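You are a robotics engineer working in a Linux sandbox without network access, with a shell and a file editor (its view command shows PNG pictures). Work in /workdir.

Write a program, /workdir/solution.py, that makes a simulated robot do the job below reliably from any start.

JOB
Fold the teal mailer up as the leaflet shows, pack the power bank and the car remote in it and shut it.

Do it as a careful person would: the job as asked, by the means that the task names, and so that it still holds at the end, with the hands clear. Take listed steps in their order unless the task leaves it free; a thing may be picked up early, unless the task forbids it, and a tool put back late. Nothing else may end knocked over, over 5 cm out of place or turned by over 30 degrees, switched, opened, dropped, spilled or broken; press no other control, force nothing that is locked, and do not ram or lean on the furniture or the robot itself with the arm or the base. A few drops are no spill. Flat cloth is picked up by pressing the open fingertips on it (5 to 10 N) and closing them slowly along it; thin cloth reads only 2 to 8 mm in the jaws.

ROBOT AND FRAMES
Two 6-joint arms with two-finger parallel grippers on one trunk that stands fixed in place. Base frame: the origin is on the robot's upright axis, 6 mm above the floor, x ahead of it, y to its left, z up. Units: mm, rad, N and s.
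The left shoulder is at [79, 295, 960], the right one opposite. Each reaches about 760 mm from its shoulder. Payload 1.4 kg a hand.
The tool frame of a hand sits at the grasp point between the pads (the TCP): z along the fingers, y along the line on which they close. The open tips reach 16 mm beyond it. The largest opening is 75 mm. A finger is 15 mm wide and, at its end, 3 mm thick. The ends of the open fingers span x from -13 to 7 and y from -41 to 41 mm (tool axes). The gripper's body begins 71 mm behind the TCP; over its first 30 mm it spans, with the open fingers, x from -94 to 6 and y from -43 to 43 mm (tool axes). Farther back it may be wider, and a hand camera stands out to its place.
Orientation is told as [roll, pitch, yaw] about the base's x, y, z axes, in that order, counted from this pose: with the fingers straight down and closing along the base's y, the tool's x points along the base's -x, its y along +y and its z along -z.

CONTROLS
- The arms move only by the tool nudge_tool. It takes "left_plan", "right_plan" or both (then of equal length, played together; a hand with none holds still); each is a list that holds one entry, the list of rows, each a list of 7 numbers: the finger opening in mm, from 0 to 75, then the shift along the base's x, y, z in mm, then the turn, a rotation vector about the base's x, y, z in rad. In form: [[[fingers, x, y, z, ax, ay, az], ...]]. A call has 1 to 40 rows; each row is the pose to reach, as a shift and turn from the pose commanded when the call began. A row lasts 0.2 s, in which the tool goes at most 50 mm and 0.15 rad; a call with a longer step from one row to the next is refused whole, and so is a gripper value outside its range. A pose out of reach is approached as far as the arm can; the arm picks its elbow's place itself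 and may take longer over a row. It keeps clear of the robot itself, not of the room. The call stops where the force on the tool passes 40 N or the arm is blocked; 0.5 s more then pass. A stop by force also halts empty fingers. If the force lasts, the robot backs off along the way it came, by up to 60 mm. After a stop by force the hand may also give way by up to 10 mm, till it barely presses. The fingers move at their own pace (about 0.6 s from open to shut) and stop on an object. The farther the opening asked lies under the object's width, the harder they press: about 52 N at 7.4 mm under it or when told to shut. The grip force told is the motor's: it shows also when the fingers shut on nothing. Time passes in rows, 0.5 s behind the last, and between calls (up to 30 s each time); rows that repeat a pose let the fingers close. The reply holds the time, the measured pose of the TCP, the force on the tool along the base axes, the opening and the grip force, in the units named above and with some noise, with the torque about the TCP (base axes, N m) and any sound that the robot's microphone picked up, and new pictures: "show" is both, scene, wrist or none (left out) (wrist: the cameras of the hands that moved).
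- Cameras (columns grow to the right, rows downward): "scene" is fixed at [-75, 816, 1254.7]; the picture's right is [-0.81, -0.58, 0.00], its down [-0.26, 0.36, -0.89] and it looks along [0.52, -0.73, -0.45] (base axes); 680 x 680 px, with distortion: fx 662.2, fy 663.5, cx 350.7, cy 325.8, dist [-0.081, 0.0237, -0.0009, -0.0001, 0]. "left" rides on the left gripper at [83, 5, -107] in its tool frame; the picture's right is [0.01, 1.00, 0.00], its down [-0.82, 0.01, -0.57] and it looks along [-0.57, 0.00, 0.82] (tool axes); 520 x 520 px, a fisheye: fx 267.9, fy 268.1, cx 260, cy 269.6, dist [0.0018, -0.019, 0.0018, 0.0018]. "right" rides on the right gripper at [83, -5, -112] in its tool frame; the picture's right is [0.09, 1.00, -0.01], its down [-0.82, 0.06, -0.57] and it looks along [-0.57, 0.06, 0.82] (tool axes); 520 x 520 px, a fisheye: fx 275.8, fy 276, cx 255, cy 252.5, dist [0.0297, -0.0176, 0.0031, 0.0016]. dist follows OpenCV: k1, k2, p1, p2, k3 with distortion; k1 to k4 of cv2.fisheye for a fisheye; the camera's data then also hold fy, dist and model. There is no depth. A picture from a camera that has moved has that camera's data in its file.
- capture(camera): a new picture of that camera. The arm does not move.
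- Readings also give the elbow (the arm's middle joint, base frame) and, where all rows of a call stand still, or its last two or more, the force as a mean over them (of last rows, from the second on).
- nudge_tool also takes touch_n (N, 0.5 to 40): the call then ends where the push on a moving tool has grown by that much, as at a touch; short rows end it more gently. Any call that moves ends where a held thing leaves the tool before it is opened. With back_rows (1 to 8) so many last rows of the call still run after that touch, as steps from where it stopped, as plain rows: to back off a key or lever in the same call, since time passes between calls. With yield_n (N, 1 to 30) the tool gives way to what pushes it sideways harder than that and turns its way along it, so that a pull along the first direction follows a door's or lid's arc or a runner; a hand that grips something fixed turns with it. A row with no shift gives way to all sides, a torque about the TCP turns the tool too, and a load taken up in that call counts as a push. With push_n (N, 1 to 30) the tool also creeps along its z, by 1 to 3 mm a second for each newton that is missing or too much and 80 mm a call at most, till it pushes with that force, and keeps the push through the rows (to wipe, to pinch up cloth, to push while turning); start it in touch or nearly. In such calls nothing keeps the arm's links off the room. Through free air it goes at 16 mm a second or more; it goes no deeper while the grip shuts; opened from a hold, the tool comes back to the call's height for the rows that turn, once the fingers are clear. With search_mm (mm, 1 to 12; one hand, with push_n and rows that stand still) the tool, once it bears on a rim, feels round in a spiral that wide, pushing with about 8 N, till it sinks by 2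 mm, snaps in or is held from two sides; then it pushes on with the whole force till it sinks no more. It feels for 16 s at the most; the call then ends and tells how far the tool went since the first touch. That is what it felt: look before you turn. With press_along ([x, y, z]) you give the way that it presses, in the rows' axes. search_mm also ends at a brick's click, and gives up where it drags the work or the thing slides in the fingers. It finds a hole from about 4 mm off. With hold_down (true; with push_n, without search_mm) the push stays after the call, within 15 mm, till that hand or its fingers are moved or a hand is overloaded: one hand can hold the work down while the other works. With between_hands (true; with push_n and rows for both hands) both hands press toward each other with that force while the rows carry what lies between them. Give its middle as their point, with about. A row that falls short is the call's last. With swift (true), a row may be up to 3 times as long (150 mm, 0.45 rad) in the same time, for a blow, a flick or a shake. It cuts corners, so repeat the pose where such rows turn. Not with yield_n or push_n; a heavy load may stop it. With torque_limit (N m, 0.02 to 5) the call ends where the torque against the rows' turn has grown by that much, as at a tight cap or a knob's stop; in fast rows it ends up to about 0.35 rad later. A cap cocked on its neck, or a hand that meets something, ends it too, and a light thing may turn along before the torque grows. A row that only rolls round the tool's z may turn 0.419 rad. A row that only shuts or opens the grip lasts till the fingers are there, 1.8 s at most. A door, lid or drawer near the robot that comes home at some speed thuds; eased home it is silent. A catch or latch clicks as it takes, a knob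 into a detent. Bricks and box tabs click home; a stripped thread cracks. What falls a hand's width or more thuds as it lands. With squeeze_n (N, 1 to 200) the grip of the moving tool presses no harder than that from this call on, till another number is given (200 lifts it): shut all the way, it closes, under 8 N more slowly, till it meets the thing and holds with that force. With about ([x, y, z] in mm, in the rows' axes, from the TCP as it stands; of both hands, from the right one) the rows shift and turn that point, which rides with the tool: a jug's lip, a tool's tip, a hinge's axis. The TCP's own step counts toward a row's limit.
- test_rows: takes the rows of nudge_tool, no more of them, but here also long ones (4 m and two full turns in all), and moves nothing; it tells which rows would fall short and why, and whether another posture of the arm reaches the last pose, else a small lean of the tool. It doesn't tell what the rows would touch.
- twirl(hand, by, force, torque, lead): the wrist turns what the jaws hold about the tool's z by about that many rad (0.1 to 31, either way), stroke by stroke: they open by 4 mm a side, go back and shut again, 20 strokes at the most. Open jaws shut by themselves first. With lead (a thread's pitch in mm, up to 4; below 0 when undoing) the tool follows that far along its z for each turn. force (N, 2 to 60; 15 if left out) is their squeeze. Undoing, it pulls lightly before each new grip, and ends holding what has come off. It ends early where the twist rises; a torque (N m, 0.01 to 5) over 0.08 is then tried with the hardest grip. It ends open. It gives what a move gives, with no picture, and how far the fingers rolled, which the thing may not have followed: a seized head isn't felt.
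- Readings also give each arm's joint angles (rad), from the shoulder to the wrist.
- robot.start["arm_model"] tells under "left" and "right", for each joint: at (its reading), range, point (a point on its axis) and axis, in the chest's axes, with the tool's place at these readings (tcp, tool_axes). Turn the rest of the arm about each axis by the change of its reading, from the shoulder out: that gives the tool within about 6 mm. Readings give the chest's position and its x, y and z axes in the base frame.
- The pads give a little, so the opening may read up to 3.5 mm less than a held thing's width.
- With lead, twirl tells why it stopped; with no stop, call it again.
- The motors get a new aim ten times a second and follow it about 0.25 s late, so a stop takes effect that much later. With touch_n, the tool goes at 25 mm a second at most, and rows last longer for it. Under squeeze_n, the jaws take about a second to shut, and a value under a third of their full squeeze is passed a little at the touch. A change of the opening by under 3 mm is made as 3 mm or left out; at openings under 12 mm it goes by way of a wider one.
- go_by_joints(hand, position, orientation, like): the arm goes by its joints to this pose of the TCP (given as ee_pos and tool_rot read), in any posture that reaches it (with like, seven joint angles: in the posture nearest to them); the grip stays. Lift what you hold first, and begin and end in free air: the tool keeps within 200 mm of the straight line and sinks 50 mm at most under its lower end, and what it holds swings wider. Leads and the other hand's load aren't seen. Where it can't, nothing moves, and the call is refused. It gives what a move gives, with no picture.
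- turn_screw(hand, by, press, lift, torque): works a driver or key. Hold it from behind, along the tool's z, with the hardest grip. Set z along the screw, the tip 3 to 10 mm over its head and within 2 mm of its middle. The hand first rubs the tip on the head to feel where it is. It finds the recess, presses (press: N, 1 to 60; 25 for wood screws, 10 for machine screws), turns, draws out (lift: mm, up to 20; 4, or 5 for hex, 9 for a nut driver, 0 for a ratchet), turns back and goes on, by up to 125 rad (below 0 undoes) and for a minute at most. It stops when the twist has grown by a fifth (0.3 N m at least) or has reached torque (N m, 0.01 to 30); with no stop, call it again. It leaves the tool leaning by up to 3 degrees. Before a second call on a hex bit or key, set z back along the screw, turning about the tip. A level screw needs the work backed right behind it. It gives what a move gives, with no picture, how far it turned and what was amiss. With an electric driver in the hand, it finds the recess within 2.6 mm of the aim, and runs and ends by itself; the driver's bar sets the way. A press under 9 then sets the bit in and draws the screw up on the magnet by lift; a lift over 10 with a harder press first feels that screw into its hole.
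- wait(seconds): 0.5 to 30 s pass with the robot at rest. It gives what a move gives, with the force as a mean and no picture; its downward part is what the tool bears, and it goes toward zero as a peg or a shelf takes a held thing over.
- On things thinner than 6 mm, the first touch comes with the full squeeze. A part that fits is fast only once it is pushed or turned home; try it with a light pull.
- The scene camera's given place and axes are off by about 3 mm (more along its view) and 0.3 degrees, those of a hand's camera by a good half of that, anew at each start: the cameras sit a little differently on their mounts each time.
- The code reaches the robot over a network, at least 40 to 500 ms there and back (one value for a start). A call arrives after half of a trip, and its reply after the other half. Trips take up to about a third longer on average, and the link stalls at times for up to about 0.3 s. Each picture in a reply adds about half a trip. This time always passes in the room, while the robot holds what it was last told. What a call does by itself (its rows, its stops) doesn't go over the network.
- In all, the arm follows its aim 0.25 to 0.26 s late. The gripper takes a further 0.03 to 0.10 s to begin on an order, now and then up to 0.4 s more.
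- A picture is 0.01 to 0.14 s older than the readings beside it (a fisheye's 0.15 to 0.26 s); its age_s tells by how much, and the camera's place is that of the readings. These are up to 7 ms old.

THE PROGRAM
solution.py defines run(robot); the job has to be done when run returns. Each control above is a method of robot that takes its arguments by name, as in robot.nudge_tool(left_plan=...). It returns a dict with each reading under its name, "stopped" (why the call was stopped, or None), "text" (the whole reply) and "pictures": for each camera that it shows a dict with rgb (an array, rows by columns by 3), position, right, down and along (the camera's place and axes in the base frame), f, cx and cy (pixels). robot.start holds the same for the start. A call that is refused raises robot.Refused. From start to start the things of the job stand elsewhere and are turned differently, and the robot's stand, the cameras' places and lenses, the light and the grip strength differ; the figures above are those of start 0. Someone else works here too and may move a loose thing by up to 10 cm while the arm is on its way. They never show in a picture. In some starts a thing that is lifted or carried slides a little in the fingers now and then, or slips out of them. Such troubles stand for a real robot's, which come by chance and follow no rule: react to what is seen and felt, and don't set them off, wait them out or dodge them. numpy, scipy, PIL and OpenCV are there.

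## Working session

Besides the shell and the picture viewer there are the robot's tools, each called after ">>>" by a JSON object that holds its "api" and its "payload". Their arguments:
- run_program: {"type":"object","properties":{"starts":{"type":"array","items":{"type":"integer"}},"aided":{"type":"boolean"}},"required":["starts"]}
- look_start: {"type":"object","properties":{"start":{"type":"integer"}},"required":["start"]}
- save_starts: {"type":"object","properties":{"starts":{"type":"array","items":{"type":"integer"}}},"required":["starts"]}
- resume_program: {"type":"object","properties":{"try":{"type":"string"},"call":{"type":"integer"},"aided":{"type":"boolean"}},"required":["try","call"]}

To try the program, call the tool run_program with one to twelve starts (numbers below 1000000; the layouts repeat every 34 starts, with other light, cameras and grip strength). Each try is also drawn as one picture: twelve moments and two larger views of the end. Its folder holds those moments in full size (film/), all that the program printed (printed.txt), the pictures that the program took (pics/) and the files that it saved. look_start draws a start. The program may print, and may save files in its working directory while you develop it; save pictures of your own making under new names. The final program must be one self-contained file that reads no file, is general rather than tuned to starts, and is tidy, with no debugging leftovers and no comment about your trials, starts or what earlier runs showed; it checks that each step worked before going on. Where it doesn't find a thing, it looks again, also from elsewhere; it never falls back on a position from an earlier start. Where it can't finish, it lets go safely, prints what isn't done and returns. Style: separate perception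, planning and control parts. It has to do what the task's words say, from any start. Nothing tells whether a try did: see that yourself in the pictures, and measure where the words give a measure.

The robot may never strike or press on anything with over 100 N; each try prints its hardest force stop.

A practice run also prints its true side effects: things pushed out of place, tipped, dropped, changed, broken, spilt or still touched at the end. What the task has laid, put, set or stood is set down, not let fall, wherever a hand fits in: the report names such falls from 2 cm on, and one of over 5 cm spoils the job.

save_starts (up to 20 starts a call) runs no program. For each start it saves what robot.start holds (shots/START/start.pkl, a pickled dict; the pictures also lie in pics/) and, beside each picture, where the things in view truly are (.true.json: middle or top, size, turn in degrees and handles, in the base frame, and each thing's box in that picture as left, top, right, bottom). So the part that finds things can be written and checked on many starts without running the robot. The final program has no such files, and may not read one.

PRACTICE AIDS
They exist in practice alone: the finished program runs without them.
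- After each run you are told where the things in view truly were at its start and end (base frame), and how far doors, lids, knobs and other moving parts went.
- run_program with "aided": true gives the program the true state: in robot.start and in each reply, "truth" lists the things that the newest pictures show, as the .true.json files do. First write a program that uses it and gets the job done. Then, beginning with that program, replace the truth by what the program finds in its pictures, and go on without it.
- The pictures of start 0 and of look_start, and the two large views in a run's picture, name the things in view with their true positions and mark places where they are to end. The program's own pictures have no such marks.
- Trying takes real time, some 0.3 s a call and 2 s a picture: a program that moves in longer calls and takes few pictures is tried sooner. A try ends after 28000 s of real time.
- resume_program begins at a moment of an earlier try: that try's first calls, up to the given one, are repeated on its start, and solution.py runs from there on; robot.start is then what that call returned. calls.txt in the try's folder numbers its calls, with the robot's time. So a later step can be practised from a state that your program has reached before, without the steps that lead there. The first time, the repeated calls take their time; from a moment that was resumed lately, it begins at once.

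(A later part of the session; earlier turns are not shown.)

```bash
cd /workdir && wc -l src/*.py && cat src/f_planning.py
```

```text
  127 src/a_geometry.py
  154 src/b_shapes.py
  200 src/c_control.py
  388 src/d_perception.py
   91 src/e_eyes.py
  394 src/f_planning.py
  582 src/g_job.py
 1936 total
# ================================================================ planning

class Frame:
    """Axes to plan in. With side -1 they are mirrored in x, and the hands change places."""

    def __init__(self, place, side=1):
        self.place, self.side = place, side
        self.left, self.right = HANDS[::side]
        self.axes = place[:3, :3] @ np.diag([side, 1, 1])

    def way(self, point, turn, on=tip(), opening=None, force=None):
        """The way that puts the tool's point `on` at `point`, where it exerts `force`."""
        tcp = self.axes @ (np.asarray(point, float) - turn @ on) + self.place[:3, 3]
        if force is not None:
            force = self.axes @ np.asarray(force, float)
            force = np.r_[force, np.cross(self.axes @ turn @ on, force)]
        return Way(pose(self.axes @ turn @ np.diag([1, self.side, 1]), tcp), opening, force)

    def watch(self, point, azimuth, lean, distance, opening=None):
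        """The way from which a hand's camera has a point in plain view."""
        return self.way(point, leaning(azimuth, lean), np.array([55, 0, distance]), opening)

    def locate(self, tool, on=tip()):
        return self.axes.T @ (apply(tool, on * [1, self.side, 1]) - self.place[:3, 3])


BASE = Frame(np.eye(4))
CORNER = tip(0, 7)


def braced(hold, push):
    """The way of a holding hand that also takes up the level part of the other hand's push."""
    force = -push.force[:3] * [1, 1, 0]
    return hold._replace(force=hold.force + np.r_[force, np.cross(push.pose[:3, 3] - hold.pose[:3, 3], force)])


# ---------------------------------------------------------------- looking around

def rest_way(hand, height):
    return Way(pose(leaning(180), [300, OUTWARD[hand] * 390, height + 200]))


def survey_ways(hand, height):
    """Where a hand looks at its half of the table from."""
    s = OUTWARD[hand]
    return [Way(pose(leaning(180 + s * turn, lean), [x, s * y, height + z]), 75)
            for x, y, z, turn, lean in ((290, 500, 220, 35, 5), (450, 450, 230, 20, 28), (260, 310, 220, 0, 0),
                                        (440, 240, 240, -10, 25), (370, 90, 220, -30, 8))]


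def calibration_ways(rig, hand, blank):
    """Poses of widely differing lean and spin from which a hand sees the flat blank."""
    middle = apply(blank, [0, 40, 0])
    azimuth = rig.azimuth(hand, middle)
    ways = []
    for aside, lean, spin, height, back in (
            (0, 16, 0, 70, 0), (0, 16, 80, 80, 0), (0, 45, 85, 70, 40), (0, 68, 88, 110, 60), (70, 40, 0, 110, 0),
            (75, 40, -75, 80, 40), (0, -18, 0, 90, 100), (0, 30, 0, 130, 130), (0, 62, 0, 130, 90), (-75, 40, 75, 80, 40),
            (-70, 40, 0, 110, 0), (0, 68, -88, 110, 60), (0, 45, -85, 70, 40), (0, 16, -80, 80, 0), (0, 8, 0, 150, 110)):
        turn = leaning(azimuth + aside, lean, spin)
        point = middle + UP * height + turn[:, 0] * [1, 1, 0] * (110 if aside and not spin else 0)
        nearer = (BASE.way(point + rz(azimuth) @ [far, 0, 0], turn) for far in range(back, back + 200, 20))
        ways += [way for way in [next((way for way in nearer if rig.reaches(hand, [way], 0.12)), None)] if way]
    return ways


def blank_watch_way(rig, hand, blank):
    """Where a hand sees the flat blank from and leaves room for the other."""
    point = apply(blank, HUB) + [0, OUTWARD[hand] * 115, 0]
    return BASE.watch(point, rig.azimuth(hand, point), 25, 110, 0)


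def overview_way(rig, hand, place):
    """Where a hand sees the mailer from, clear of it however far it is folded."""
    point = place[:3, 3] + [0, OUTWARD[hand] * 90, 50]
    return BASE.watch(point, rig.azimuth(hand, point) - OUTWARD[hand] * 15, 32, 190)


def crosswise_watch_ways(frame):
    return {frame.left: [frame.watch([0, 170, 40], 145, 25, 130)], frame.right: [frame.watch([0, -60, 20], 220, 30, 140)]}


def box_watch_way(frame):
    return frame.watch([55, 0, 45], -45, 45, 150)


def floor_watch_way(frame):
    return frame.watch([0, -32, 0], 0, 8, 130)


def lid_watch_way(frame):
    return frame.watch([0, -10, WALL], -20, 66, 190)


def item_watch_way(rig, hand, item):
    return BASE.watch(item.place[:3, 3], rig.azimuth(hand, item.place[:3, 3]), 20, 190, 75)


def aside_way(frame):
    """Where the frame's right hand waits beside the box."""
    return frame.way([230, -40, 150], leaning(-45, 40))


# ---------------------------------------------------------------- the work place
# The walls at the lid's side and opposite are folded with the blank crosswise, the rest with its front to the robot.

HUB = np.array([0, 15, 0.0])


def work_places(table, blank):
    """The side that the lid is turned to, and the mailer's places for the two parts of the folding."""
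    middles = corners(np.arange(365, 495, 5), [0], [blank[2, 3]])
    lack = np.maximum(0, 120 - table.room(middles)) ** 2 + np.maximum(0, 235 - table.clearance(middles)) ** 2
    middle = middles[np.argmin(lack + np.abs(middles[:, 0] - 405))]
    side = 1 if blank[0, 0] > 0 else -1
    return side, pose(rz(90 - 90 * side), middle - [0, 55 * side, 0]), pose(rz(-90), np.maximum(middle, [425, 0, 0]))


def slid(blank, shift, turn):
    """The blank's place after a shift and a turn about its hub."""
    return displaced(blank @ pose(place=HUB), np.r_[shift, UP * np.radians(turn)]) @ pose(place=-HUB)


def slide_between(blank, goal):
    return (apply(goal, HUB) - apply(blank, HUB)) * [1, 1, 0], wrap(bearing(goal[:, 0]) - bearing(blank[:, 0]))


def swept(*places):
    """Points that the flat blank's rim passes on its way through the places."""
    return np.vstack([apply(slid(start, *(whole * part for whole in slide_between(start, end))), BLANK.rim[::6])
                      for start, end in zip(places, places[1:]) for part in np.linspace(0, 1, 7)])


def drag_stroke(rig, table, blank, goal):
    """For each hand, the ways down onto the flat blank and those that drag it some way toward its goal.

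    A hand that pushes stands steeper than one that pulls, so that friction doesn't lift its tip.
    """
    shift, turn = slide_between(blank, goal)
    shift, turn = shift * min(1.3, 80 / (np.linalg.norm(shift) + 1e-6)), np.clip(turn * 1.3, -60, 60)
    hub = apply(blank, HUB)
    ahead = np.clip(360 - hub[0], 0, 50)

    def tracks(shift_share, turn_share):
        return np.array([[hub + shift * shift_share * part + rz(turn * turn_share * (part - 0.5)) @ [ahead, s, 0]
                          for part in np.linspace(0, 1, 7)] for s in (100, -100)])

    def merit(shares):
        rim = apply(slid(blank, 0.75 * shift * shares[0], 0.7 * turn * shares[1]), BLANK.rim)
        gain = np.linalg.norm(shift) * shares[0] + abs(turn) * shares[1]
        return gain / 5 + min(25, table.room(tracks(*shares).reshape(-1, 3)).min()) + min(15, table.clearance(rim).min()) / 3

    down, drag = {}, {}
    for hand, track in zip(HANDS, tracks(*max(((1, 1), (1, 0.5), (1, 0.1), (0.5, 1), (0.1, 1)), key=merit))):
        pulls = np.gradient(track, axis=0)
        pulls *= 7 / (np.linalg.norm(pulls, axis=1, keepdims=True) + 0.5)
        azimuth = rig.azimuth(hand, track[3])
        slant = np.interp(pulls[3] @ rz(azimuth)[:, 0], (-2, 4), (3, 11))
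        leans = [leaning(azimuth - OUTWARD[hand] * aside, slant) for aside in (0, 20, 40, 60)]
        lean = next((lean for lean in leans if rig.reaches(hand, [BASE.way(point, lean, CORNER) for point in track])), leans[0])
        down[hand] = [BASE.way(track[0] + UP * z, lean, CORNER, 0) for z in (40, 10)]
        drag[hand] = [BASE.way(point, lean, CORNER, force=DOWN * 11 + pull)
                      for point, pull in [(track[0], 0), *zip(track, pulls)]]
    return down, drag


# ---------------------------------------------------------------- the items

# How an item is taken: the tool's pose in the item's frame, and the hand's lean along the item.
Grasp = namedtuple('Grasp', 'tool lean')

PACKING_LEANS = {BANK: (20, 27, 13, 34, 6), REMOTE: (38, 32, 44)}


def grasp_way(item, grasp, height=0, opening=None):
    return Way(shifted(item.place @ grasp.tool, UP * height), opening)


def aligned(item, other):
    """The item with its frame turned end for end if that is nearer to the other's."""
    return item._replace(place=item.place @ pose(rz(180 * (item.place[:, 0] @ other.place[:, 0] < 0))))


def wide_opening(item):
    return min(75, item.size[1] + 24)


def hover_way(item, grasp, back):
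    return Way(item.place @ grasp.tool @ pose(place=[-0.2 * back, 0, -back]), wide_opening(item))


def choose_grasp(rig, hand, item, for_packing):
    """The best grasp across an item that the hand can reach, or None."""
    leans = PACKING_LEANS[item.name] if for_packing else (25, 35, 15, 45, 5, 55, -8, -20, -30)
    slants = ((0, 0), (4, 0)) if for_packing else ((0, 0), (4, 0), (7, 0), (7, 10), (10, 10), (13, 15))
    for (roll, skew), lean in itertools.product(slants, leans):
        for end, rolled, skewed in itertools.product((0, 180), {roll, -roll}, {skew, -skew}):
            height = 4 - item.size[2] / 2 + max(0, wide_opening(item) / 2 * sin(roll) - 2) + max(0, -11 * sin(lean))
            point = rz(end) @ [np.interp(lean, (8, 38), (8, 1)), 0, height]
            grasp = Grasp(BASE.way(point, rx(rolled) @ leaning(end + skewed, lean), CORNER).pose, lean)
            if rig.reaches(hand, [grasp_way(item, grasp), hover_way(item, grasp, 35)], 0.04):
                return grasp
    return None


def parking_place(rig, hand, table, item, grasp, busy):
    """The item on free table, away from the busy points, where the hand can set it down and take it again."""
    places = Ground.PLACES[::5, ::5].reshape(-1, 3) + UP * item.place[2, 3]
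    places = places[places[:, 1] * OUTWARD[hand] > 100]
    margins = table.room(places) - 70, table.clearance(places) - 130, spatial.KDTree(busy).query(places)[0] - 125
    reach = np.linalg.norm((places - rig.arms[hand].points[0])[:, :2], axis=1)
    costs = (np.minimum(margins, 0) ** 2).sum(axis=0) / 4 + np.linalg.norm(places - item.place[:3, 3], axis=1) + abs(reach - 420)
    end = bearing(grasp.tool[:, 0])
    for place, aside in itertools.product(places[np.argsort(costs)[:80]], (0, 25, -25)):
        parked = item._replace(place=pose(rz(rig.azimuth(hand, place) + aside - end), place))
        if rig.reaches(hand, [grasp_way(parked, grasp, height) for height in (0, 30)]) and choose_grasp(rig, hand, parked, True):
            return parked
    raise Trouble('there is no free place for the ' + item.name)


def packing_ways(frame, item, grasp, extent):
    """Ways for an item that is to end `extent` from the box's middle: beside the box, down into it, and out again."""
    length, width, height = item.size
    middle = inverse(grasp.tool)[:3, 3] * [1, 0, 1]
    if item.name == BANK:
        def at(dx, y, z, roll=14):
            return frame.way([extent - length / 2 + dx, y - 16 + 0.485 * width - width / 2 * cos(roll),
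                              z + (CARD + height) / 2 + width / 2 * sin(roll)], rx(roll) @ leaning(0, grasp.lean), middle)
        return ([at(160, 0, 15), at(150, -10, 72), at(4, -3, 72)], [at(4, 0, 55), at(4, 14, 3), at(0, 14, 1), at(0, 14, 0)],
                [at(0, 8, 25), at(0, -5, 75), at(150, -20, 90)])

    def at(dx, y, z, roll=12):
        return frame.way([extent - width / 2 + dx, y, z + (CARD + height) / 2 + width / 2 * sin(roll)],
                         ry(-roll) @ leaning(270, np.clip(grasp.lean, 35, 41)), middle)
    return ([at(130, -10, 20, 0), at(120, -10, 75, 0), at(-8, -3, 72, 8)], [at(-8, 2, 25), at(0, 2, 3), at(0, 2, 0)],
            [at(-4, 2, 20), at(-8, -10, 80, 8), at(150, -30, 100, 0)])


# ---------------------------------------------------------------- the front and the back wall

# A panel at the blank's rim: the side it lies on, where to take it, and where its free edge and its crease are.
Flap = namedtuple('Flap', 'name sign x edge crease')
FRONT_FLAP, TUCK_FLAP = Flap('front', -1, -25, LID, BACK), Flap('tuck', 1, 0, TUCK_END, TUCK)


def scoop_way(frame, flap, roll, span, jaws=None, height=0, ahead=0, press=25):
    """The inner one of two fingers `span` apart pins the card behind a flap's crease; rolling lifts the outer one."""
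    s = flap.sign
    return frame.way([flap.x, s * (flap.crease - 14.5 + ahead), CARD / 2 + height], rx(s * roll) @ leaning(180, 8),
                     tip(-s * (span / 2 + 1.5), 7), jaws, press * np.array([0, -0.12 * s, -1]))


def sweep_way(frame, s, angle, roll, radius=46, push=0):
    """Shut fingers behind the front (s = -1) or the back wall (s = 1), which stands at `angle`."""
    bent = min(angle, 155)
    return frame.way([-22, s * (BACK + radius * cos(angle)), radius * sin(angle)], rx(-s * roll) @ leaning(180, 5),
                     tip(-3 * s), 0, push * np.array([0, -s * sin(bent), cos(bent)]))


def pin_way(frame, point, roll, height=0, press=0):
    """Shut fingers, which lean to the front by `roll`, over or on a point of the floor."""
    return frame.way([*point, CARD / 2 + height], rx(roll) @ leaning(180, 10), CORNER, 0, DOWN * press)


# ---------------------------------------------------------------- the ears and the side walls

def hold_way(frame, wall=89, back=0, opening=None, press=0, pull=0, lean=45):
    """The frame's left hand at the front wall, which stands at the angle `wall`."""
    slope = rx(90 - wall)
    return frame.way([-40, FRONT, 0] + slope @ [-0.3 * back, 0, 32 + back], slope @ leaning(180, lean),
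                     opening=opening, force=[-pull, 0, -press])


def poke_way(frame, point, azimuth, lean=50, force=None):
    """Shut fingers that come from the right, with a flat side to the back."""
    return frame.way(point, leaning(azimuth, lean, -90), opening=0, force=force)


def swing_way(frame, crease, s, angle, azimuth, radius, push=0, lean=50):
    """Shut fingers behind a flap that has swung by `angle` about an upright crease, to the front (s = 1) or back."""
    along, ahead = np.array([cos(angle), -s * sin(angle), 0]), np.array([-sin(angle), -s * cos(angle), 0])
    return poke_way(frame, crease + along * radius - ahead * 5, azimuth, lean, ahead * push)


def ear_ways(frame, s):
    """Ways to behind the back (s = 1) or the front ear, those that fold it in, and those away from it."""
    def swing(*rows):
        return [swing_way(frame, [EAR, 54 * s, 21 - 5 * s], s, *row) for row in rows]

    if s > 0:
        return ([poke_way(frame, [200, 20, 110], -10), poke_way(frame, [190, 100, 90], -10),
                 poke_way(frame, [165, 100, 55], -10), *swing((-60, -8, 46))],
                swing((-30, -5, 38), (0, -10, 38), (20, -15, 38, 1), (45, -25, 38, 2), (70, -35, 38, 2), (90, -40, 38, 2),
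                      (115, -45, 36, 2), (140, -45, 34, 2), (160, -45, 34, 2)),
                [*swing((130, -45, 34), (95, -45, 34), (60, -45, 34)), poke_way(frame, [150, 10, 50], -35)])
    return ([poke_way(frame, [165, -40, 70], -20), poke_way(frame, [160, -105, 30], -20), *swing((-60, -20, 48))],
            swing((-30, -20, 40), (0, -20, 38, 1), (20, -20, 38, 1), (45, -20, 38, 2), (70, -20, 38, 2), (90, -15, 38, 2),
                  (115, -15, 35, 2), (140, -10, 34, 2), (155, -5, 34, 2)),
            [*swing((130, -10, 32), (95, -10, 32), (60, -10, 34)), poke_way(frame, [170, -30, 50], -10)])


def tipped(frame, angle, lift):
    """The frame of the box when it is lifted, and tipped about its left edge."""
    edge = pose(place=[-SIDE * frame.side, 0, 0])
    return Frame(frame.place @ edge @ pose(ry(-angle * frame.side), UP * lift) @ inverse(edge), frame.side)


def side_way(frame, x, z, roll, span=0, force=None, y=-5, lean=35, jaws=None):
    """The inner one of two fingers `span` apart at a point of the cross section through the right side wall."""
    return frame.way([x, y, z], ry(roll) @ leaning(270, lean), tip(span / 2 + 1.5, 4), span if jaws is None else jaws, force)


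def under_side_way(frame, angle, radius, push=0):
    """Shut fingers under the side wall, which stands at `angle`."""
    along, ahead = np.array([cos(angle), 0, sin(angle)]), np.array([-sin(angle), 0, cos(angle)])
    x, _, z = along * radius - ahead * 3
    return side_way(frame, SIDE + x, z, np.interp(angle, (35, 55, 90), (48, 45, 35)), force=ahead * push,
                    lean=np.interp(angle, (15, 35, 75), (10, 15, 35)))


def rolling_ways(frame, curled):
    """Ways to behind the side wall, those that stand it upright, and those that roll it into the box.

    The outer finger stays outside the wall while the inner one bends its top level and then the inner wall down.
    """
    under, at = partial(under_side_way, frame), partial(side_way, frame)
    roll = [at(x, z, turn, span, [across, 0, -down]) for x, z, turn, span, across, down in (
        (86, 76, 35, 28, -4, 1), (78, 70, 35, 31, -5, 4), (73, 64, 35, 29, -4, 8), (72, 59, 35, 28, -2, 11),
        (72, 56, 35, 28, 0, 13), (66, 50, 28, 32, 1, 8), (64, 38, 15, 30, 1, 5), (68, 30, 0, 24, 0, 3),
        (74, 26, -4, 19, 0, 0), (78, 26, 0, 14, 0, 0))]
    if curled:
        return [under(45, 190), at(175, 72, 48, 36)], [at(100, 66, 48, 36), at(85, 68, 40, 36, [-2, 0, 0])], roll[1:]
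    return [under(45, 190), under(22, 150), under(28, 95)], [under(55, 92, 1), under(75, 90, 1.5), under(90, 90, 2)], roll


# ---------------------------------------------------------------- the lid

def lid_grip_way(frame, back=0, opening=None, press=0):
    """The frame's left hand at the upright lid, across its wing."""
    turn = leaning(180, 70)
    return frame.way([-60, BACK, 110] - turn[:, 2] * back, turn, opening=opening, force=DOWN * press)


def fork_way(frame, x, span, jaws=None):
    """The frame's left hand takes the upright lid and its folded wing between the fingers."""
    return frame.way([x, 56 + span / 8, 93 - 0.2 * x], leaning(180, 78), tip(span / 2 + 1.5),
                     span if jaws is None else jaws, np.zeros(3))


def wing_ways(frame, end, push):
    """Ways to behind the right wing of the upright lid, those that fold it to `end`, and those away from it."""
    def swing(*rows):
        return [swing_way(frame, [WING, BACK, 104], 1, *row, lean=72) for row in rows]

    return ([poke_way(frame, [190, 20, 120], -15, 72), poke_way(frame, [170, 82, 104], -10, 72), *swing((-30, -8, 38))],
            swing((10, -12, 38, push / 2), *[(*row, push) for row in (
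                (35, -20, 38), (62, -32, 38), (90, -40, 38), (115, -45, 36), (138, -50, 35), (end, -55, 35))]),
            [*swing((130, -45, 34), (95, -45, 34), (60, -45, 34)), poke_way(frame, [150, 10, 104], -35, 72)])


def spread_way(frame, x, y):
    """Shut fingers that reach in between the wings from the front."""
    return frame.way([x, y, 112], leaning(-75, 65), opening=0)


def on_lid(lid, along):
    """A point on the middle line of the lid, which has come down by the angle `lid`."""
    return np.array([0, BACK, WALL]) + rx(lid) @ [0, 0, along]


def tuck_ways(frame, push):
    """Ways to behind the upright lid's tuck flap, those that fold it with one finger, and those away from it."""
    def at(angle, force=0, x=15):
        return frame.way(on_lid(0, TUCK - LID) + rx(angle) @ [x, 3, 41], leaning(0, 50), tip(24, 7), 45,
                         rx(angle) @ [0, -force, 0])

    return ([at(-10, x=170), at(-10)], [at(20, push / 2)] + [at(angle, push) for angle in (45, 70, 92, 114, 132)],
            [at(110), at(80), at(45), at(45, x=170)])


def wedge_way(frame, lid, tuck, press=None, span=None, x=0, gap=0, lag=10):
    """The left hand's front finger holds the tuck flap at its angle while the rear one lies on the lid."""
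    slant = np.interp(lid, (0, 20, 60), (12, 8, 3)) if press is None else -0.7 * max(0, lid - 5)
    press = 330 / (82 * sin(lid + slant) + 20 * cos(lid + slant)) if press is None else press
    span = (35 * sin(tuck) + 1.5 * (1 - cos(tuck))) / cos(lag) if span is None else span
    return frame.way(on_lid(lid, TUCK - LID) + rx(lid + tuck) @ [x, CARD / 2 + gap, 35],
                     rx(lid - lag) @ leaning(180, np.interp(lid, (0, 50), (50, 25))), tip(-span / 2, 7), span,
                     rx(-slant) @ DOWN * press)


def shut_way(frame, lid, press=0, roll=0, span=70):
    """The left hand's rear finger on the lid."""
    return frame.way(on_lid(lid, 80) + rx(lid) @ [0, CARD / 2, 0], rx(roll) @ leaning(180, 20), tip(span / 2, 7), span,
                     rx(lid) @ [0, -press, 0])
```

View /workdir/runs/094_start325705/film.png

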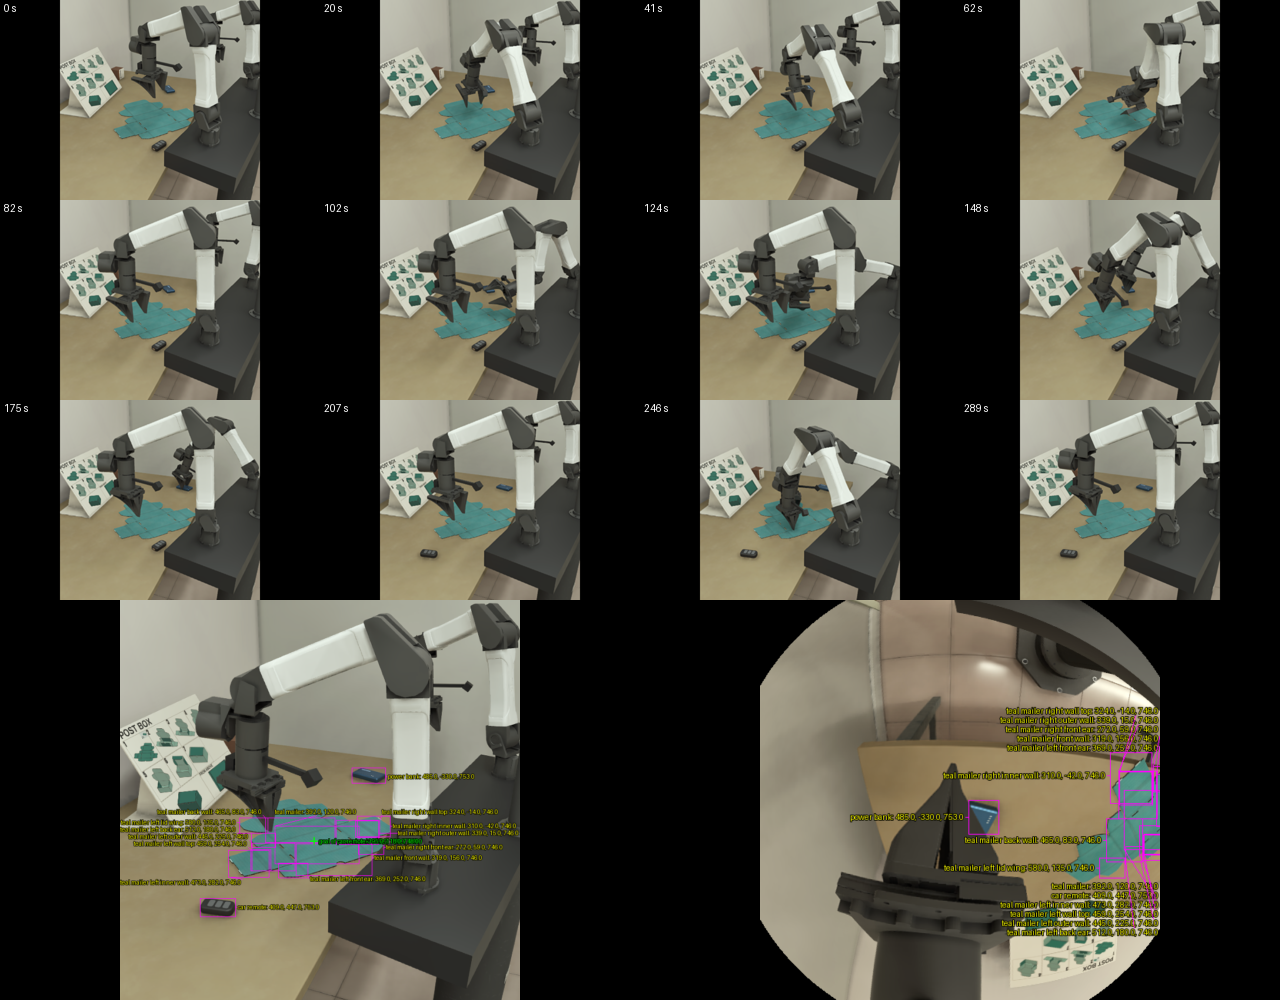

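```bash
cd /workdir && ls runs/094_start325705/film && sed -n 110,200p runs/094_start325705/calls.txt | tr '\n' ';' && cat src/c_control.py
```

```text
00_0s.png
01_20s.png
02_41s.png
03_62s.png
04_82s.png
05_102s.png
06_124s.png
07_148s.png
08_175s.png
09_207s.png
10_246s.png
11_289s.png
110 195.9 s nudge_tool;111 198.9 s nudge_tool;112 200.9 s nudge_tool;113 202.2 s nudge_tool;114 204.4 s nudge_tool;115 204.6 s capture;116 207.1 s nudge_tool;117 208.1 s nudge_tool;118 211.8 s nudge_tool;119 212.1 s capture;120 212.4 s capture;121 215.3 s nudge_tool;122 217.9 s nudge_tool;123 219.5 s nudge_tool;124 221.4 s nudge_tool;125 224.4 s nudge_tool;126 225.9 s nudge_tool;127 227.7 s nudge_tool;128 233.1 s nudge_tool;129 236.6 s nudge_tool;130 236.8 s capture;131 237.2 s capture;132 240.0 s nudge_tool;133 240.3 s capture;134 240.7 s capture;135 243.5 s nudge_tool;136 245.8 s nudge_tool;137 247.4 s nudge_tool;138 249.3 s nudge_tool;139 252.3 s nudge_tool;140 253.8 s nudge_tool;141 255.6 s nudge_tool;142 260.9 s nudge_tool;143 264.5 s nudge_tool;144 264.8 s capture;145 265.1 s capture;146 268.0 s nudge_tool;147 268.2 s capture;148 268.6 s capture;149 271.6 s nudge_tool;150 273.8 s nudge_tool;151 275.4 s nudge_tool;152 277.3 s nudge_tool;153 280.5 s nudge_tool;154 282.1 s nudge_tool;155 283.8 s nudge_tool;156 289.2 s nudge_tool;# ================================================================ control

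class Arm:
    """Kinematics of one arm, with the errors that separate its true pose from the one it reads."""

    JOINTS = [0, 1, 3, 4, 5, 6]
    STIFFNESS = np.array([400, 400, 400, 14, 14, 10]) * 1e3

    def __init__(self, model, chest):
        self.zero = np.array(model['at'])[self.JOINTS]
        self.limits = np.array(model['range'])[self.JOINTS]
        self.points = np.array(model['point'])[self.JOINTS] + chest
        axes = np.array(model['axis'])[self.JOINTS]
        self.axes = axes / np.linalg.norm(axes, axis=1, keepdims=True)
        u, _, v = np.linalg.svd(np.array(model['tool_axes']).T)
        self.tool = pose(u @ v, np.array(model['tcp']) + chest)
        self.errors = np.zeros(17)

    @staticmethod
    def deviation(joints, errors):
        """True minus read joint angles: six offsets, the sag of four joints under their load, and the wrist's play."""
        upper, fore, hand = np.cumsum(joints[1:4])
        levers = np.sin([upper, fore - 0.24, hand]) * [1, 0.8, 0.3 * np.sin(joints[4])]
        sag = errors[6:9] * np.cumsum(levers[::-1])[::-1] * [0.5, 1, 3] + [0, 0, errors[9] * np.tanh(levers[2] / 0.04)]
        return errors[:6] + [0, *sag, errors[10] * np.cos(hand) * np.cos(joints[4]), 0]

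    def mounting(self, errors):
        """The transform from the arm's nominal place to its true one."""
        shoulder = pose(place=self.points[0])
        return displaced(shoulder, errors[11:17]) @ inverse(shoulder)

    def forward(self, joints):
        """The tool's pose, and each joint's point and axis."""
        link, points, axes = np.eye(4), [], []
        for point, axis, angle in zip(self.points, self.axes, joints - self.zero):
            points.append(apply(link, point))
            axes.append(link[:3, :3] @ axis)
            turn = rotation(axis * angle)
            link = link @ pose(turn, point - turn @ point)
        return link @ self.tool, np.array(points), np.array(axes)

    def linearised(self, joints):
        """The tool's pose and its Jacobian."""
        tool, points, axes = self.forward(joints)
        return tool, np.vstack([np.cross(axes, tool[:3, 3] - points).T, axes.T])

    def solve(self, goal, joints):
        """Joint angles for a pose, or None."""
        weight = np.array([1, 1, 1, 200, 200, 200.0])
        for _ in range(30):
            tool, jacobian = self.linearised(joints)
            error, jacobian = difference(goal, tool) * weight, jacobian * weight[:, None]
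            if np.linalg.norm(error) < 0.03:
                return joints
            step = np.linalg.solve(jacobian.T @ jacobian + 10 * np.eye(6), jacobian.T @ error)
            joints = np.clip(joints + step * min(1, 0.4 / np.abs(step).max()), *(self.limits + [-0.15, 0.15]).T)
        return None

    def true_pose(self, joints, errors):
        return self.mounting(errors) @ self.forward(joints + self.deviation(joints, errors))[0]

    def posture(self, way, joints, margin):
        """The joint angles to order so that the tool truly stands as the way says and exerts its force, or None."""
        true = self.solve(inverse(self.mounting(self.errors)) @ way.pose, joints)
        if true is None:
            return None
        joints = true - self.deviation(true - self.deviation(true, self.errors), self.errors)
        if way.force is not None:
            joints = joints + self.linearised(true)[1].T @ way.force / self.STIFFNESS
        within = (joints > self.limits[:, 0] + margin) & (joints < self.limits[:, 1] - margin)
        return joints if within.all() else None

    def command(self, way, joints):
        """The pose to order and its joint angles; at the edge of the arm's reach the hand leans about its tip."""
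        pivot = pose(place=apply(way.pose, tip()))
        across = rz(bearing(pivot[:3, 3] - self.points[0])) @ [0, -1, 0]
        for lean, axis in itertools.product((0, 2, 4, 7, 10, 14, 19, 25), (across, -across, UP, DOWN)):
            leant = pivot @ pose(rotation(axis * np.radians(lean))) @ inverse(pivot) @ way.pose
            found = self.posture(way._replace(pose=leant), joints, 0.02)
            if found is not None:
                return self.forward(found)[0], found
        raise Halted('%s is out of reach' % way.pose[:3, 3].round())


class Rig:
    """Moves the hands along ways given as true poses in the base frame."""

    MOST_ROWS = 40

    def __init__(self, robot):
        self.robot, self.reply = robot, robot.start
        chest = np.array([0, 0, round(robot.start['chest position'][2])])
        self.arms = {hand: Arm(robot.start['arm_model'][hand], chest) for hand in HANDS}
        self.ordered = {hand: self.read_pose(hand) for hand in HANDS}
        self.jaws = {hand: min(75.0, self.opening(hand)) for hand in HANDS}
        self.clicks = 0

    def read_pose(self, hand):
        roll, pitch, yaw = np.degrees(self.reply[hand + '_tool_rot'])
        return pose(rz(yaw) @ ry(pitch) @ rx(roll) @ leaning(180), self.reply[hand + '_ee_pos'])

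    def joints(self, hand):
        """The joint angles, refined by the tool's pose, which reads more steadily."""
        rough = np.array(self.reply[hand + '_joint angles'])[Arm.JOINTS]
        exact = self.arms[hand].solve(self.read_pose(hand), rough)
        return rough if exact is None else exact

    def true_pose(self, hand):
        return self.arms[hand].true_pose(self.joints(hand), self.arms[hand].errors)

    def opening(self, hand):
        return max(0.0, self.reply[hand + '_opening'])

    def push(self, hand):
        return np.linalg.norm(self.reply[hand + '_force'])

    def picture(self, hand):
        self.reply = {**self.reply, **self.robot.capture(camera=hand)}
        return self.reply['pictures'][hand]

    def reaches(self, hand, ways, margin=0.06):
        joints = np.array([0, 0.8, 1.3, 0.8, 1.57, 0])
        for way in ways:
            joints = self.arms[hand].posture(way, joints, margin)
            if joints is None or meets_trunk(apply(way.pose, HAND)):
                return False
        return True

    def azimuth(self, hand, point):
        """The bearing from a point to a hand's shoulder."""
        return bearing(self.arms[hand].points[0] - point)

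    def rows(self, plans, speed, turn):
        """Poses and openings, row by row; the hands pass their n-th ways together and keep clear of the trunk."""
        rows = {hand: [(self.ordered[hand], self.jaws[hand])] for hand in plans}
        joints = {hand: self.joints(hand) for hand in plans}
        for index in range(max(map(len, plans.values()))):
            legs, count = {}, 1
            for hand, ways in plans.items():
                way, (start, opening) = ways[min(index, len(ways) - 1)], rows[hand][-1]
                while meets_trunk(apply(way.pose, HAND)):
                    way = way._replace(pose=shifted(way.pose, [3, 0, 0]))
                goal, joints[hand] = self.arms[hand].command(way, joints[hand])
                step = difference(goal, start)
                legs[hand] = start, step, opening, 0 if way.opening is None else way.opening - opening
                count = max(count, np.linalg.norm(step[:3]) / speed, np.linalg.norm(step[3:]) / turn)
            for part in np.linspace(0, 1, int(np.ceil(count)) + 1)[1:]:
                for hand, (start, step, opening, wider) in legs.items():
                    rows[hand].append((displaced(start, step * part), np.clip(opening + wider * part, 0, 75)))
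        return {hand: rows[hand][1:] for hand in plans}

    def send(self, rows, options):
        """One call of the robot; gives what cut it short, or None."""
        orders = {hand + '_plan': [[[float(opening), *difference(goal, self.ordered[hand]).tolist()]
                                    for goal, opening in some]] for hand, some in rows.items()}
        try:
            self.reply = self.robot.nudge_tool(**orders, **options)
        except self.robot.Refused as refusal:
            raise Halted(str(refusal)) from None
        self.clicks += len(re.findall(r'\bclick\b', self.reply['text']))
        for hand, some in rows.items():
            self.ordered[hand], self.jaws[hand] = some[-1]
        trouble = self.reply['stopped'] or next(
            (key + ' ' + str(told) for key, told in self.reply.items() if 'out of reach' in key), None)
        if trouble:
            self.ordered = {hand: self.read_pose(hand) for hand in HANDS}
        return trouble

    def run(self, plans, speed=30, turn=0.12, dwell=0, carrying=False, **options):
        """Follow a list of ways for each hand, at `speed` mm and `turn` rad a row, then stand for `dwell` rows.

        Card that slides off the fingers ends a call like a lost load; unless something is carried, the move goes on.
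        """
        rows = {hand: some + some[-1:] * dwell for hand, some in self.rows(plans, speed, turn).items()}
        stops = 0
        while any(rows.values()):
            still = {hand: [(self.ordered[hand], self.jaws[hand])] * max(map(len, rows.values())) for hand in HANDS}
            trouble = self.send({hand: some[:self.MOST_ROWS] for hand, some in rows.items()}, options)
            options = {}
            if not trouble:
                rows = {hand: some[self.MOST_ROWS:] for hand, some in rows.items()}
                continue
            stops += 1
            slid = re.search(r'row (\d+).*left the tool', trouble)
            if not slid or carrying or stops > 6:
                raise Halted(trouble)
            rows = {hand: self.rejoined(hand, some[int(slid[1]) - 1:] or some[-1:])
                    for hand, some in {**still, **rows}.items()}

    def rejoined(self, hand, rows):
        """The rows, led in from where the hand was stopped."""
        step = difference(rows[0][0], self.ordered[hand])
        return [(displaced(self.ordered[hand], step * part), rows[0][1]) for part in (1 / 3, 2 / 3)] + rows

    def move(self, hand, *ways, **options):
        self.run({hand: ways}, **options)

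    def rise(self, hands, height):
        """Take the pressure off the hands where they stand, and lift them."""
        self.run({hand: [Way(shifted(self.true_pose(hand), UP * z)) for z in (1, 12, height)] for hand in hands}, speed=20)
```

```bash
cd /workdir && cat src/g_job.py | sed -n 1,330p
```

```text
# ================================================================ the job

def attempts(done, count, failure, at_least=0):
    """Count the tries at a step until its check passes."""
    for number in range(count):
        if number >= at_least and done():
            return
        yield number
    if not done():
        raise Trouble(failure)


def both(part, value):
    return {side + ' ' + part: value for side in (LEFT, RIGHT)}


class Job:
    def __init__(self, robot):
        self.rig = Rig(robot)
        self.eyes = Eyes(self.rig)
        self.side = self.crosswise = self.facing = None
        self.packed, self.covered = set(), 0

    def frame(self, side=1):
        return Frame(self.eyes.mailer.place, side)

    def angle(self, crease):
        return self.eyes.mailer.angles[crease]

    # ------------------------------------------------------------ looking

    def look_from(self, plans):
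        self.rig.run(plans, speed=40, turn=0.14, dwell=4)
        return [self.eyes.view(hand) for hand in plans]

    def rest(self, *hands):
        self.rig.run({hand: [rest_way(hand, self.eyes.surface)] for hand in hands})

    def retreat(self):
        """Let go of whatever is held, and take the hands out of the way."""
        rig = self.rig
        for hand in HANDS:
            tool = rig.true_pose(hand)
            opening = min(75, rig.opening(hand) + 20) if rig.opening(hand) > 1 else None
            away = shifted(tool @ pose(place=[0, 0, -70]), UP * 30)
            for ways in ([Way(tool, opening)] * 4, [Way(away)], [rest_way(hand, self.eyes.surface)]):
                with contextlib.suppress(Halted):
                    rig.move(hand, *ways, speed=20, squeeze_n=200)

    def tour(self, hand, ways):
        """The views from those of the ways that the hand gets to."""
        for way in ways:
            try:
                yield from self.look_from({hand: [way]})
            except Halted:
                self.rest(hand)

    def examine(self, plans):
        """Take hands to where they see the mailer and find it; failing that, from higher up."""
        for higher in (40, 40, None):
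            views = self.look_from(plans)
            if self.eyes.follow_mailer(views):
                return views
            if higher is None:
                raise NotSeen('the mailer is not to be made out')
            plans = {hand: [Way(shifted(ways[-1].pose, [0, OUTWARD[hand] * 30, higher]))] for hand, ways in plans.items()}

    def find_blank(self):
        """Find the flat blank with both hands at once, which ties their calibrations together."""
        rig, eyes = self.rig, self.eyes
        for plans in ({hand: [blank_watch_way(rig, hand, eyes.mailer.place)] for hand in HANDS},
                      {hand: survey_ways(hand, eyes.surface)[3:4] for hand in HANDS}):
            if any([eyes.sight_blank(view) for view in self.look_from(plans)]):
                return
        raise NotSeen('the flat mailer is not to be seen')

    def survey(self):
        eyes, views = self.eyes, []
        self.rest(*HANDS)
        for hand in HANDS:
            eyes.touched = True
            for plan in (lambda: survey_ways(hand, eyes.surface), lambda: calibration_ways(self.rig, hand, eyes.mailer.place)):
                for view in self.tour(hand, plan()):
                    eyes.sight_blank(view)
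                    views.append(view)
                if eyes.mailer is None:
                    raise NotSeen('the flat mailer is not to be seen')
            self.rest(hand)
        self.find_blank()
        eyes.map_table(views)
        self.side, self.crosswise, self.facing = work_places(eyes.table, eyes.mailer.place)

    # ------------------------------------------------------------ handling the items

    def hand_for(self, name):
        others = [item.place[1, 3] for other, item in self.eyes.items.items() if other != name]
        return LEFT if self.eyes.items[name].place[1, 3] > np.clip(sum(others), -100, 100) else RIGHT

    def look_around_for(self, name):
        views = []
        self.rest(*HANDS)
        for hand in HANDS:
            views += self.tour(hand, survey_ways(hand, self.eyes.surface)[:4])
            self.rest(hand)
        if not self.eyes.sight_item(views, name):
            raise NotSeen('the %s is not to be seen' % name)

    def look_again_for(self, name):
        hand, items = self.hand_for(name), self.eyes.items
        if not self.eyes.sight_item(self.look_from({hand: [item_watch_way(self.rig, hand, items[name])]}), name):
            del items[name]

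    def reach_for(self, name):
        """Bring a hand to just above an item, looking again on the way.

        Gives the hand, the grasp, and whether the item can be packed in that grasp.
        """
        rig, eyes, height = self.rig, self.eyes, 100
        for least in np.linspace(0.76, 0.6, 10):
            if name not in eyes.items:
                self.look_around_for(name)
            item, hand = eyes.items[name], self.hand_for(name)
            best = choose_grasp(rig, hand, item, True)
            grasp = best or choose_grasp(rig, hand, item, False)
            if grasp is None:
                del eyes.items[name]
                break
            way = hover_way(item, grasp, height)
            if not eyes.sight_item(self.look_from({hand: [way]}), name, least):
                self.look_again_for(name)
                height = 100
                continue
            off = np.linalg.norm(eyes.items[name].place[:3, 3] - item.place[:3, 3])
            if off < 4 and height < 100:
                eyes.items[name] = aligned(eyes.items[name], item)
                return hand, grasp, best is not None
            height = 35 if off < 20 else 100
        raise Trouble('the %s is not to be reached' % name)

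    def holds(self, hand, item):
        return self.rig.jaws[hand] < 5 and -6 < self.rig.opening(hand) - item.size[1] < 4

    def check_hold(self, hand, item):
        if not self.holds(hand, item):
            raise Dropped('the %s is not in the fingers' % item.name)

    def pick_up(self, hand, item, grasp):
        self.rig.move(hand, grasp_way(item, grasp), speed=10, dwell=1, squeeze_n=200)
        self.rig.move(hand, grasp_way(item, grasp, 0, 0), dwell=3, carrying=True)
        self.check_hold(hand, item)
        self.rig.move(hand, grasp_way(item, grasp, 18), speed=10, carrying=True)
        self.check_hold(hand, item)

    def set_aside(self, hand, item, grasp, busy):
        parked = parking_place(self.rig, hand, self.eyes.table, item, grasp, busy)
        self.rig.move(hand, grasp_way(parked, grasp, 18), speed=20, turn=0.1, carrying=True)
        self.rig.move(hand, grasp_way(parked, grasp, -1), speed=6, dwell=2, carrying=True)
        self.check_hold(hand, item)
        self.rig.move(hand, grasp_way(parked, grasp, 0, wide_opening(item)), dwell=2)
        self.eyes.items[item.name] = parked
        if not self.eyes.sight_item(self.look_from({hand: [hover_way(parked, grasp, 100)]}), item.name):
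            del self.eyes.items[item.name]

    def handle(self, name, done, busy, pack):
        """Take an item and pack it or set it aside, anew whenever it is missed or lost."""
        rig = self.rig
        for _ in attempts(done, 7, 'the %s could not be moved' % name):
            hand, grasp, packable = self.reach_for(name)
            item = self.eyes.items[name]
            try:
                self.pick_up(hand, item, grasp)
                if pack and packable:
                    self.put_in(hand, item, grasp)
                else:
                    self.set_aside(hand, item, grasp, busy)
            except (Dropped, Halted):
                if self.holds(hand, item):
                    rig.rise([hand], self.eyes.surface + 100 - rig.true_pose(hand)[2, 3])
                    rig.move(hand, grasp_way(item, grasp, 75), speed=20, turn=0.1)
                    rig.move(hand, grasp_way(item, grasp), speed=8, dwell=2)
                rig.move(hand, Way(rig.true_pose(hand), item.size[1] + 10), dwell=3)
                rig.rise([hand], 100)
            self.rest(hand)
            if pack and packable:
                self.look_into_box(item)

    def clear_space(self):
        items, busy = self.eyes.items, swept(self.eyes.mailer.place, self.crosswise, self.facing)
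        for name in USUAL_SIZES:
            self.rest(*HANDS)
            if name in items:
                self.look_again_for(name)
            self.handle(name, lambda: name in items and np.linalg.norm(busy - items[name].place[:3, 3], axis=1).min() > 100,
                        busy, pack=False)
        self.rest(*HANDS)

    def put_in(self, hand, item, grasp):
        rig, frame = self.rig, self.frame(-OUTWARD[hand])
        sizes = {**USUAL_SIZES, **{name: item.size for name, item in self.eyes.items.items()}}
        beside, down, out = packing_ways(frame, item, grasp, (sizes[BANK][0] + sizes[REMOTE][1] + 2) / 2)
        rig.move(hand, *beside, speed=20, turn=0.1, carrying=True)
        rig.move(hand, *down, speed=8, dwell=2, carrying=True)
        self.check_hold(hand, item)
        rig.move(hand, down[-1]._replace(opening=item.size[1] + 6), dwell=3)
        rig.move(hand, *out, speed=15)

    def look_into_box(self, item):
        """Count an item as packed if the box's floor is covered by that much more than before."""
        self.examine_box()
        self.rig.move(LEFT, aside_way(self.frame(-1)))
        covered = covered_area(*self.look_from({RIGHT: [floor_watch_way(self.frame())]}), self.eyes.mailer)
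        if covered - self.covered > 0.4 * item.size[0] * item.size[1]:
            self.packed.add(item.name)
            self.covered = covered
        self.rig.move(RIGHT, aside_way(self.frame()))
        self.rest(*HANDS)

    def pack(self):
        self.rest(*HANDS)
        for name in (REMOTE, BANK):
            self.handle(name, lambda: name in self.packed, swept(self.facing, self.facing), pack=True)

    # ------------------------------------------------------------ folding

    def lay_crosswise(self):
        rig, eyes = self.rig, self.eyes
        for stroke in range(14):
            self.find_blank()
            shift, turn = slide_between(eyes.mailer.place, self.crosswise)
            if max(np.linalg.norm(shift) / 2.5, abs(turn)) < max(5, stroke):
                return
            down, drag = drag_stroke(rig, eyes.table, eyes.mailer.place, self.crosswise)
            rig.run(down)
            rig.run(drag, speed=8)
            rig.rise(HANDS, 30)
            eyes.touched = True
        raise Trouble('the flat mailer could not be slid into reach')

    def lift_flap(self, hand, flap):
        """Crease a flap until it stands far enough off the table for fingers to get under it."""
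        rig, span = self.rig, flap.edge - flap.crease + 17
        for attempt in attempts(lambda: self.angle(flap.name) > 13, 8, 'the %s flap could not be lifted' % flap.name):
            roll = (-2.8, -2.8, -3.8, -2)[attempt % 4]
            self.examine({hand: [scoop_way(self.frame(self.side), flap, roll, span, span, z, press=0) for z in (70, 30)]})
            way = partial(scoop_way, self.frame(self.side), flap)
            self.eyes.expect({flap.name: (0, 10, 40)})
            rig.move(hand, way(roll, span, height=4, press=0), way(roll, span, press=0), way(roll, span), speed=5)
            rig.move(hand, way(roll, span - 6, span - 9), dwell=3)
            rig.move(hand, way(roll, span - 11, 40, ahead=3), dwell=2, squeeze_n=10)
            held = rig.opening(hand)
            rig.move(hand, *[way(angle, held, ahead=3) for angle in np.linspace(roll, 35, 6)[1:]], turn=0.13)
            rig.move(hand, Way(shifted(rig.true_pose(hand), UP * 5), 75), dwell=2, squeeze_n=200)
            self.examine({hand: [way(angle, held, height=z, press=0) for angle, z in ((35, 50), (0, 80))]})

    def raise_walls(self):
        if self.angle('back') < 70:
            self.fold_front()
            self.fold_back()
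            self.release_front()

    def fold_front(self):
        """Fold the front wall right over; the frame's right hand stays on it and so pins the mailer to the table."""
        rig, frame = self.rig, self.frame(self.side)
        for attempt in attempts(lambda: self.angle('front') > 135, 3, 'the front wall could not be folded'):
            if attempt:
                self.release_front()
            self.rest(frame.left)
            self.lift_flap(frame.right, FRONT_FLAP)
            frame = self.frame(self.side)
            sweep, pin = partial(sweep_way, frame, -1), partial(pin_way, frame, (0, 12), -35)
            rig.run({frame.left: [pin(60), pin(12)], frame.right: [sweep(45, 25, 110), sweep(11, 48, 76)]})
            rig.move(frame.left, pin(), pin(press=22), speed=6)
            self.eyes.expect({'front': (0, 160, 175), **both('front ear', (-90, -70, 0))})
            rig.move(frame.right, sweep(5, 48, 66), *[sweep(angle, 48) for angle in (7, 20, 40, 60, 80)], sweep(100, 45),
                     sweep(120, 40), sweep(140, 35), sweep(155, 30), sweep(168, 30),
                     pin_way(frame, (-22, -20), 42, 10, 12), pin_way(frame, (-22, -33), 55, 8, 20), speed=8)
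            rig.rise([frame.left], 70)
            self.examine({frame.left: crosswise_watch_ways(frame)[frame.left]})

    def release_front(self):
        frame = self.frame(self.side)
        sweep = partial(sweep_way, frame, -1)
        self.eyes.expect({'front': (0, 95, 120), **both('front ear', (-60, -42, 10))})
        self.rig.move(frame.right, sweep(150, 50, 30, 3), sweep(120, 45, 38), sweep(80, 45), sweep(55, 45, 60),
                      sweep(55, 45, 110), speed=10)
        self.examine(crosswise_watch_ways(frame))

    def fold_back(self):
        rig, hand = self.rig, self.frame(self.side).left
        for attempt in attempts(lambda: self.angle('back') > 82, 3, 'the back wall does not stand'):
            if self.angle('back') < 10:
                self.lift_flap(hand, TUCK_FLAP)
            frame = self.frame(self.side)
            sweep = partial(sweep_way, frame, 1)
            self.eyes.expect({'back': (0, 90, 115), 'lid': (-25, -2, 10), **both('back ear', (-60, -25, 10))})
            rig.move(hand, sweep(20, 20, 255), sweep(4, 48, 230))
            rig.move(hand, sweep(1.6, 48, 220), sweep(1.7, 48, 200), speed=8)
            rig.move(hand, *[sweep(*row) for row in (
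                (10, 48, 196), (25, 48, 188), (45, 45, 182), (65, 45, 170), (85, 45, 150), (100, 45, 140), (115, 45, 135),
                (135, 45, 130))], speed=15)
            rig.move(hand, *[sweep(*row) for row in (
                (138, 45, 90), (140, 40, 48, 3), (150, 30, 48, 6), (156, 22, 48, 10),
                (160, 15, 48, 15 + 3 * attempt))], speed=8, dwell=30)
            rig.move(hand, *[sweep(*row) for row in (
                (140, 40, 48, 2), (120, 45), (100, 48), (80, 48), (60, 48), (30, 48, 130))], speed=15)
            self.examine({hand: crosswise_watch_ways(frame)[hand]})

    def hold_front(self, frame, lean=45):
        """The frame's left hand takes the front wall."""
        rig, hand, way = self.rig, frame.left, partial(hold_way, frame, self.angle('front'), lean=lean)
        rig.move(hand, way(100, 40), way(45), squeeze_n=200)
        rig.move(hand, way(), speed=15, dwell=1)
        rig.move(hand, way(opening=0), dwell=3)
        self.check_card(frame.left)

    def check_card(self, hand):
        if not 0.9 < self.rig.opening(hand) < 12:
            raise Dropped('the card is not in the fingers')

    def let_go(self, frame, lean=45):
        self.rig.move(frame.left, Way(self.rig.true_pose(frame.left), 30), dwell=2)
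        self.rig.move(frame.left, hold_way(frame, back=90, lean=lean))
        self.examine_box()

    def faces_robot(self):
        shift, turn = slide_between(self.eyes.mailer.place, self.facing)
        return np.linalg.norm(shift) < 50 and abs(turn) < 15

    def turn_to_face(self):
        rig = self.rig
```

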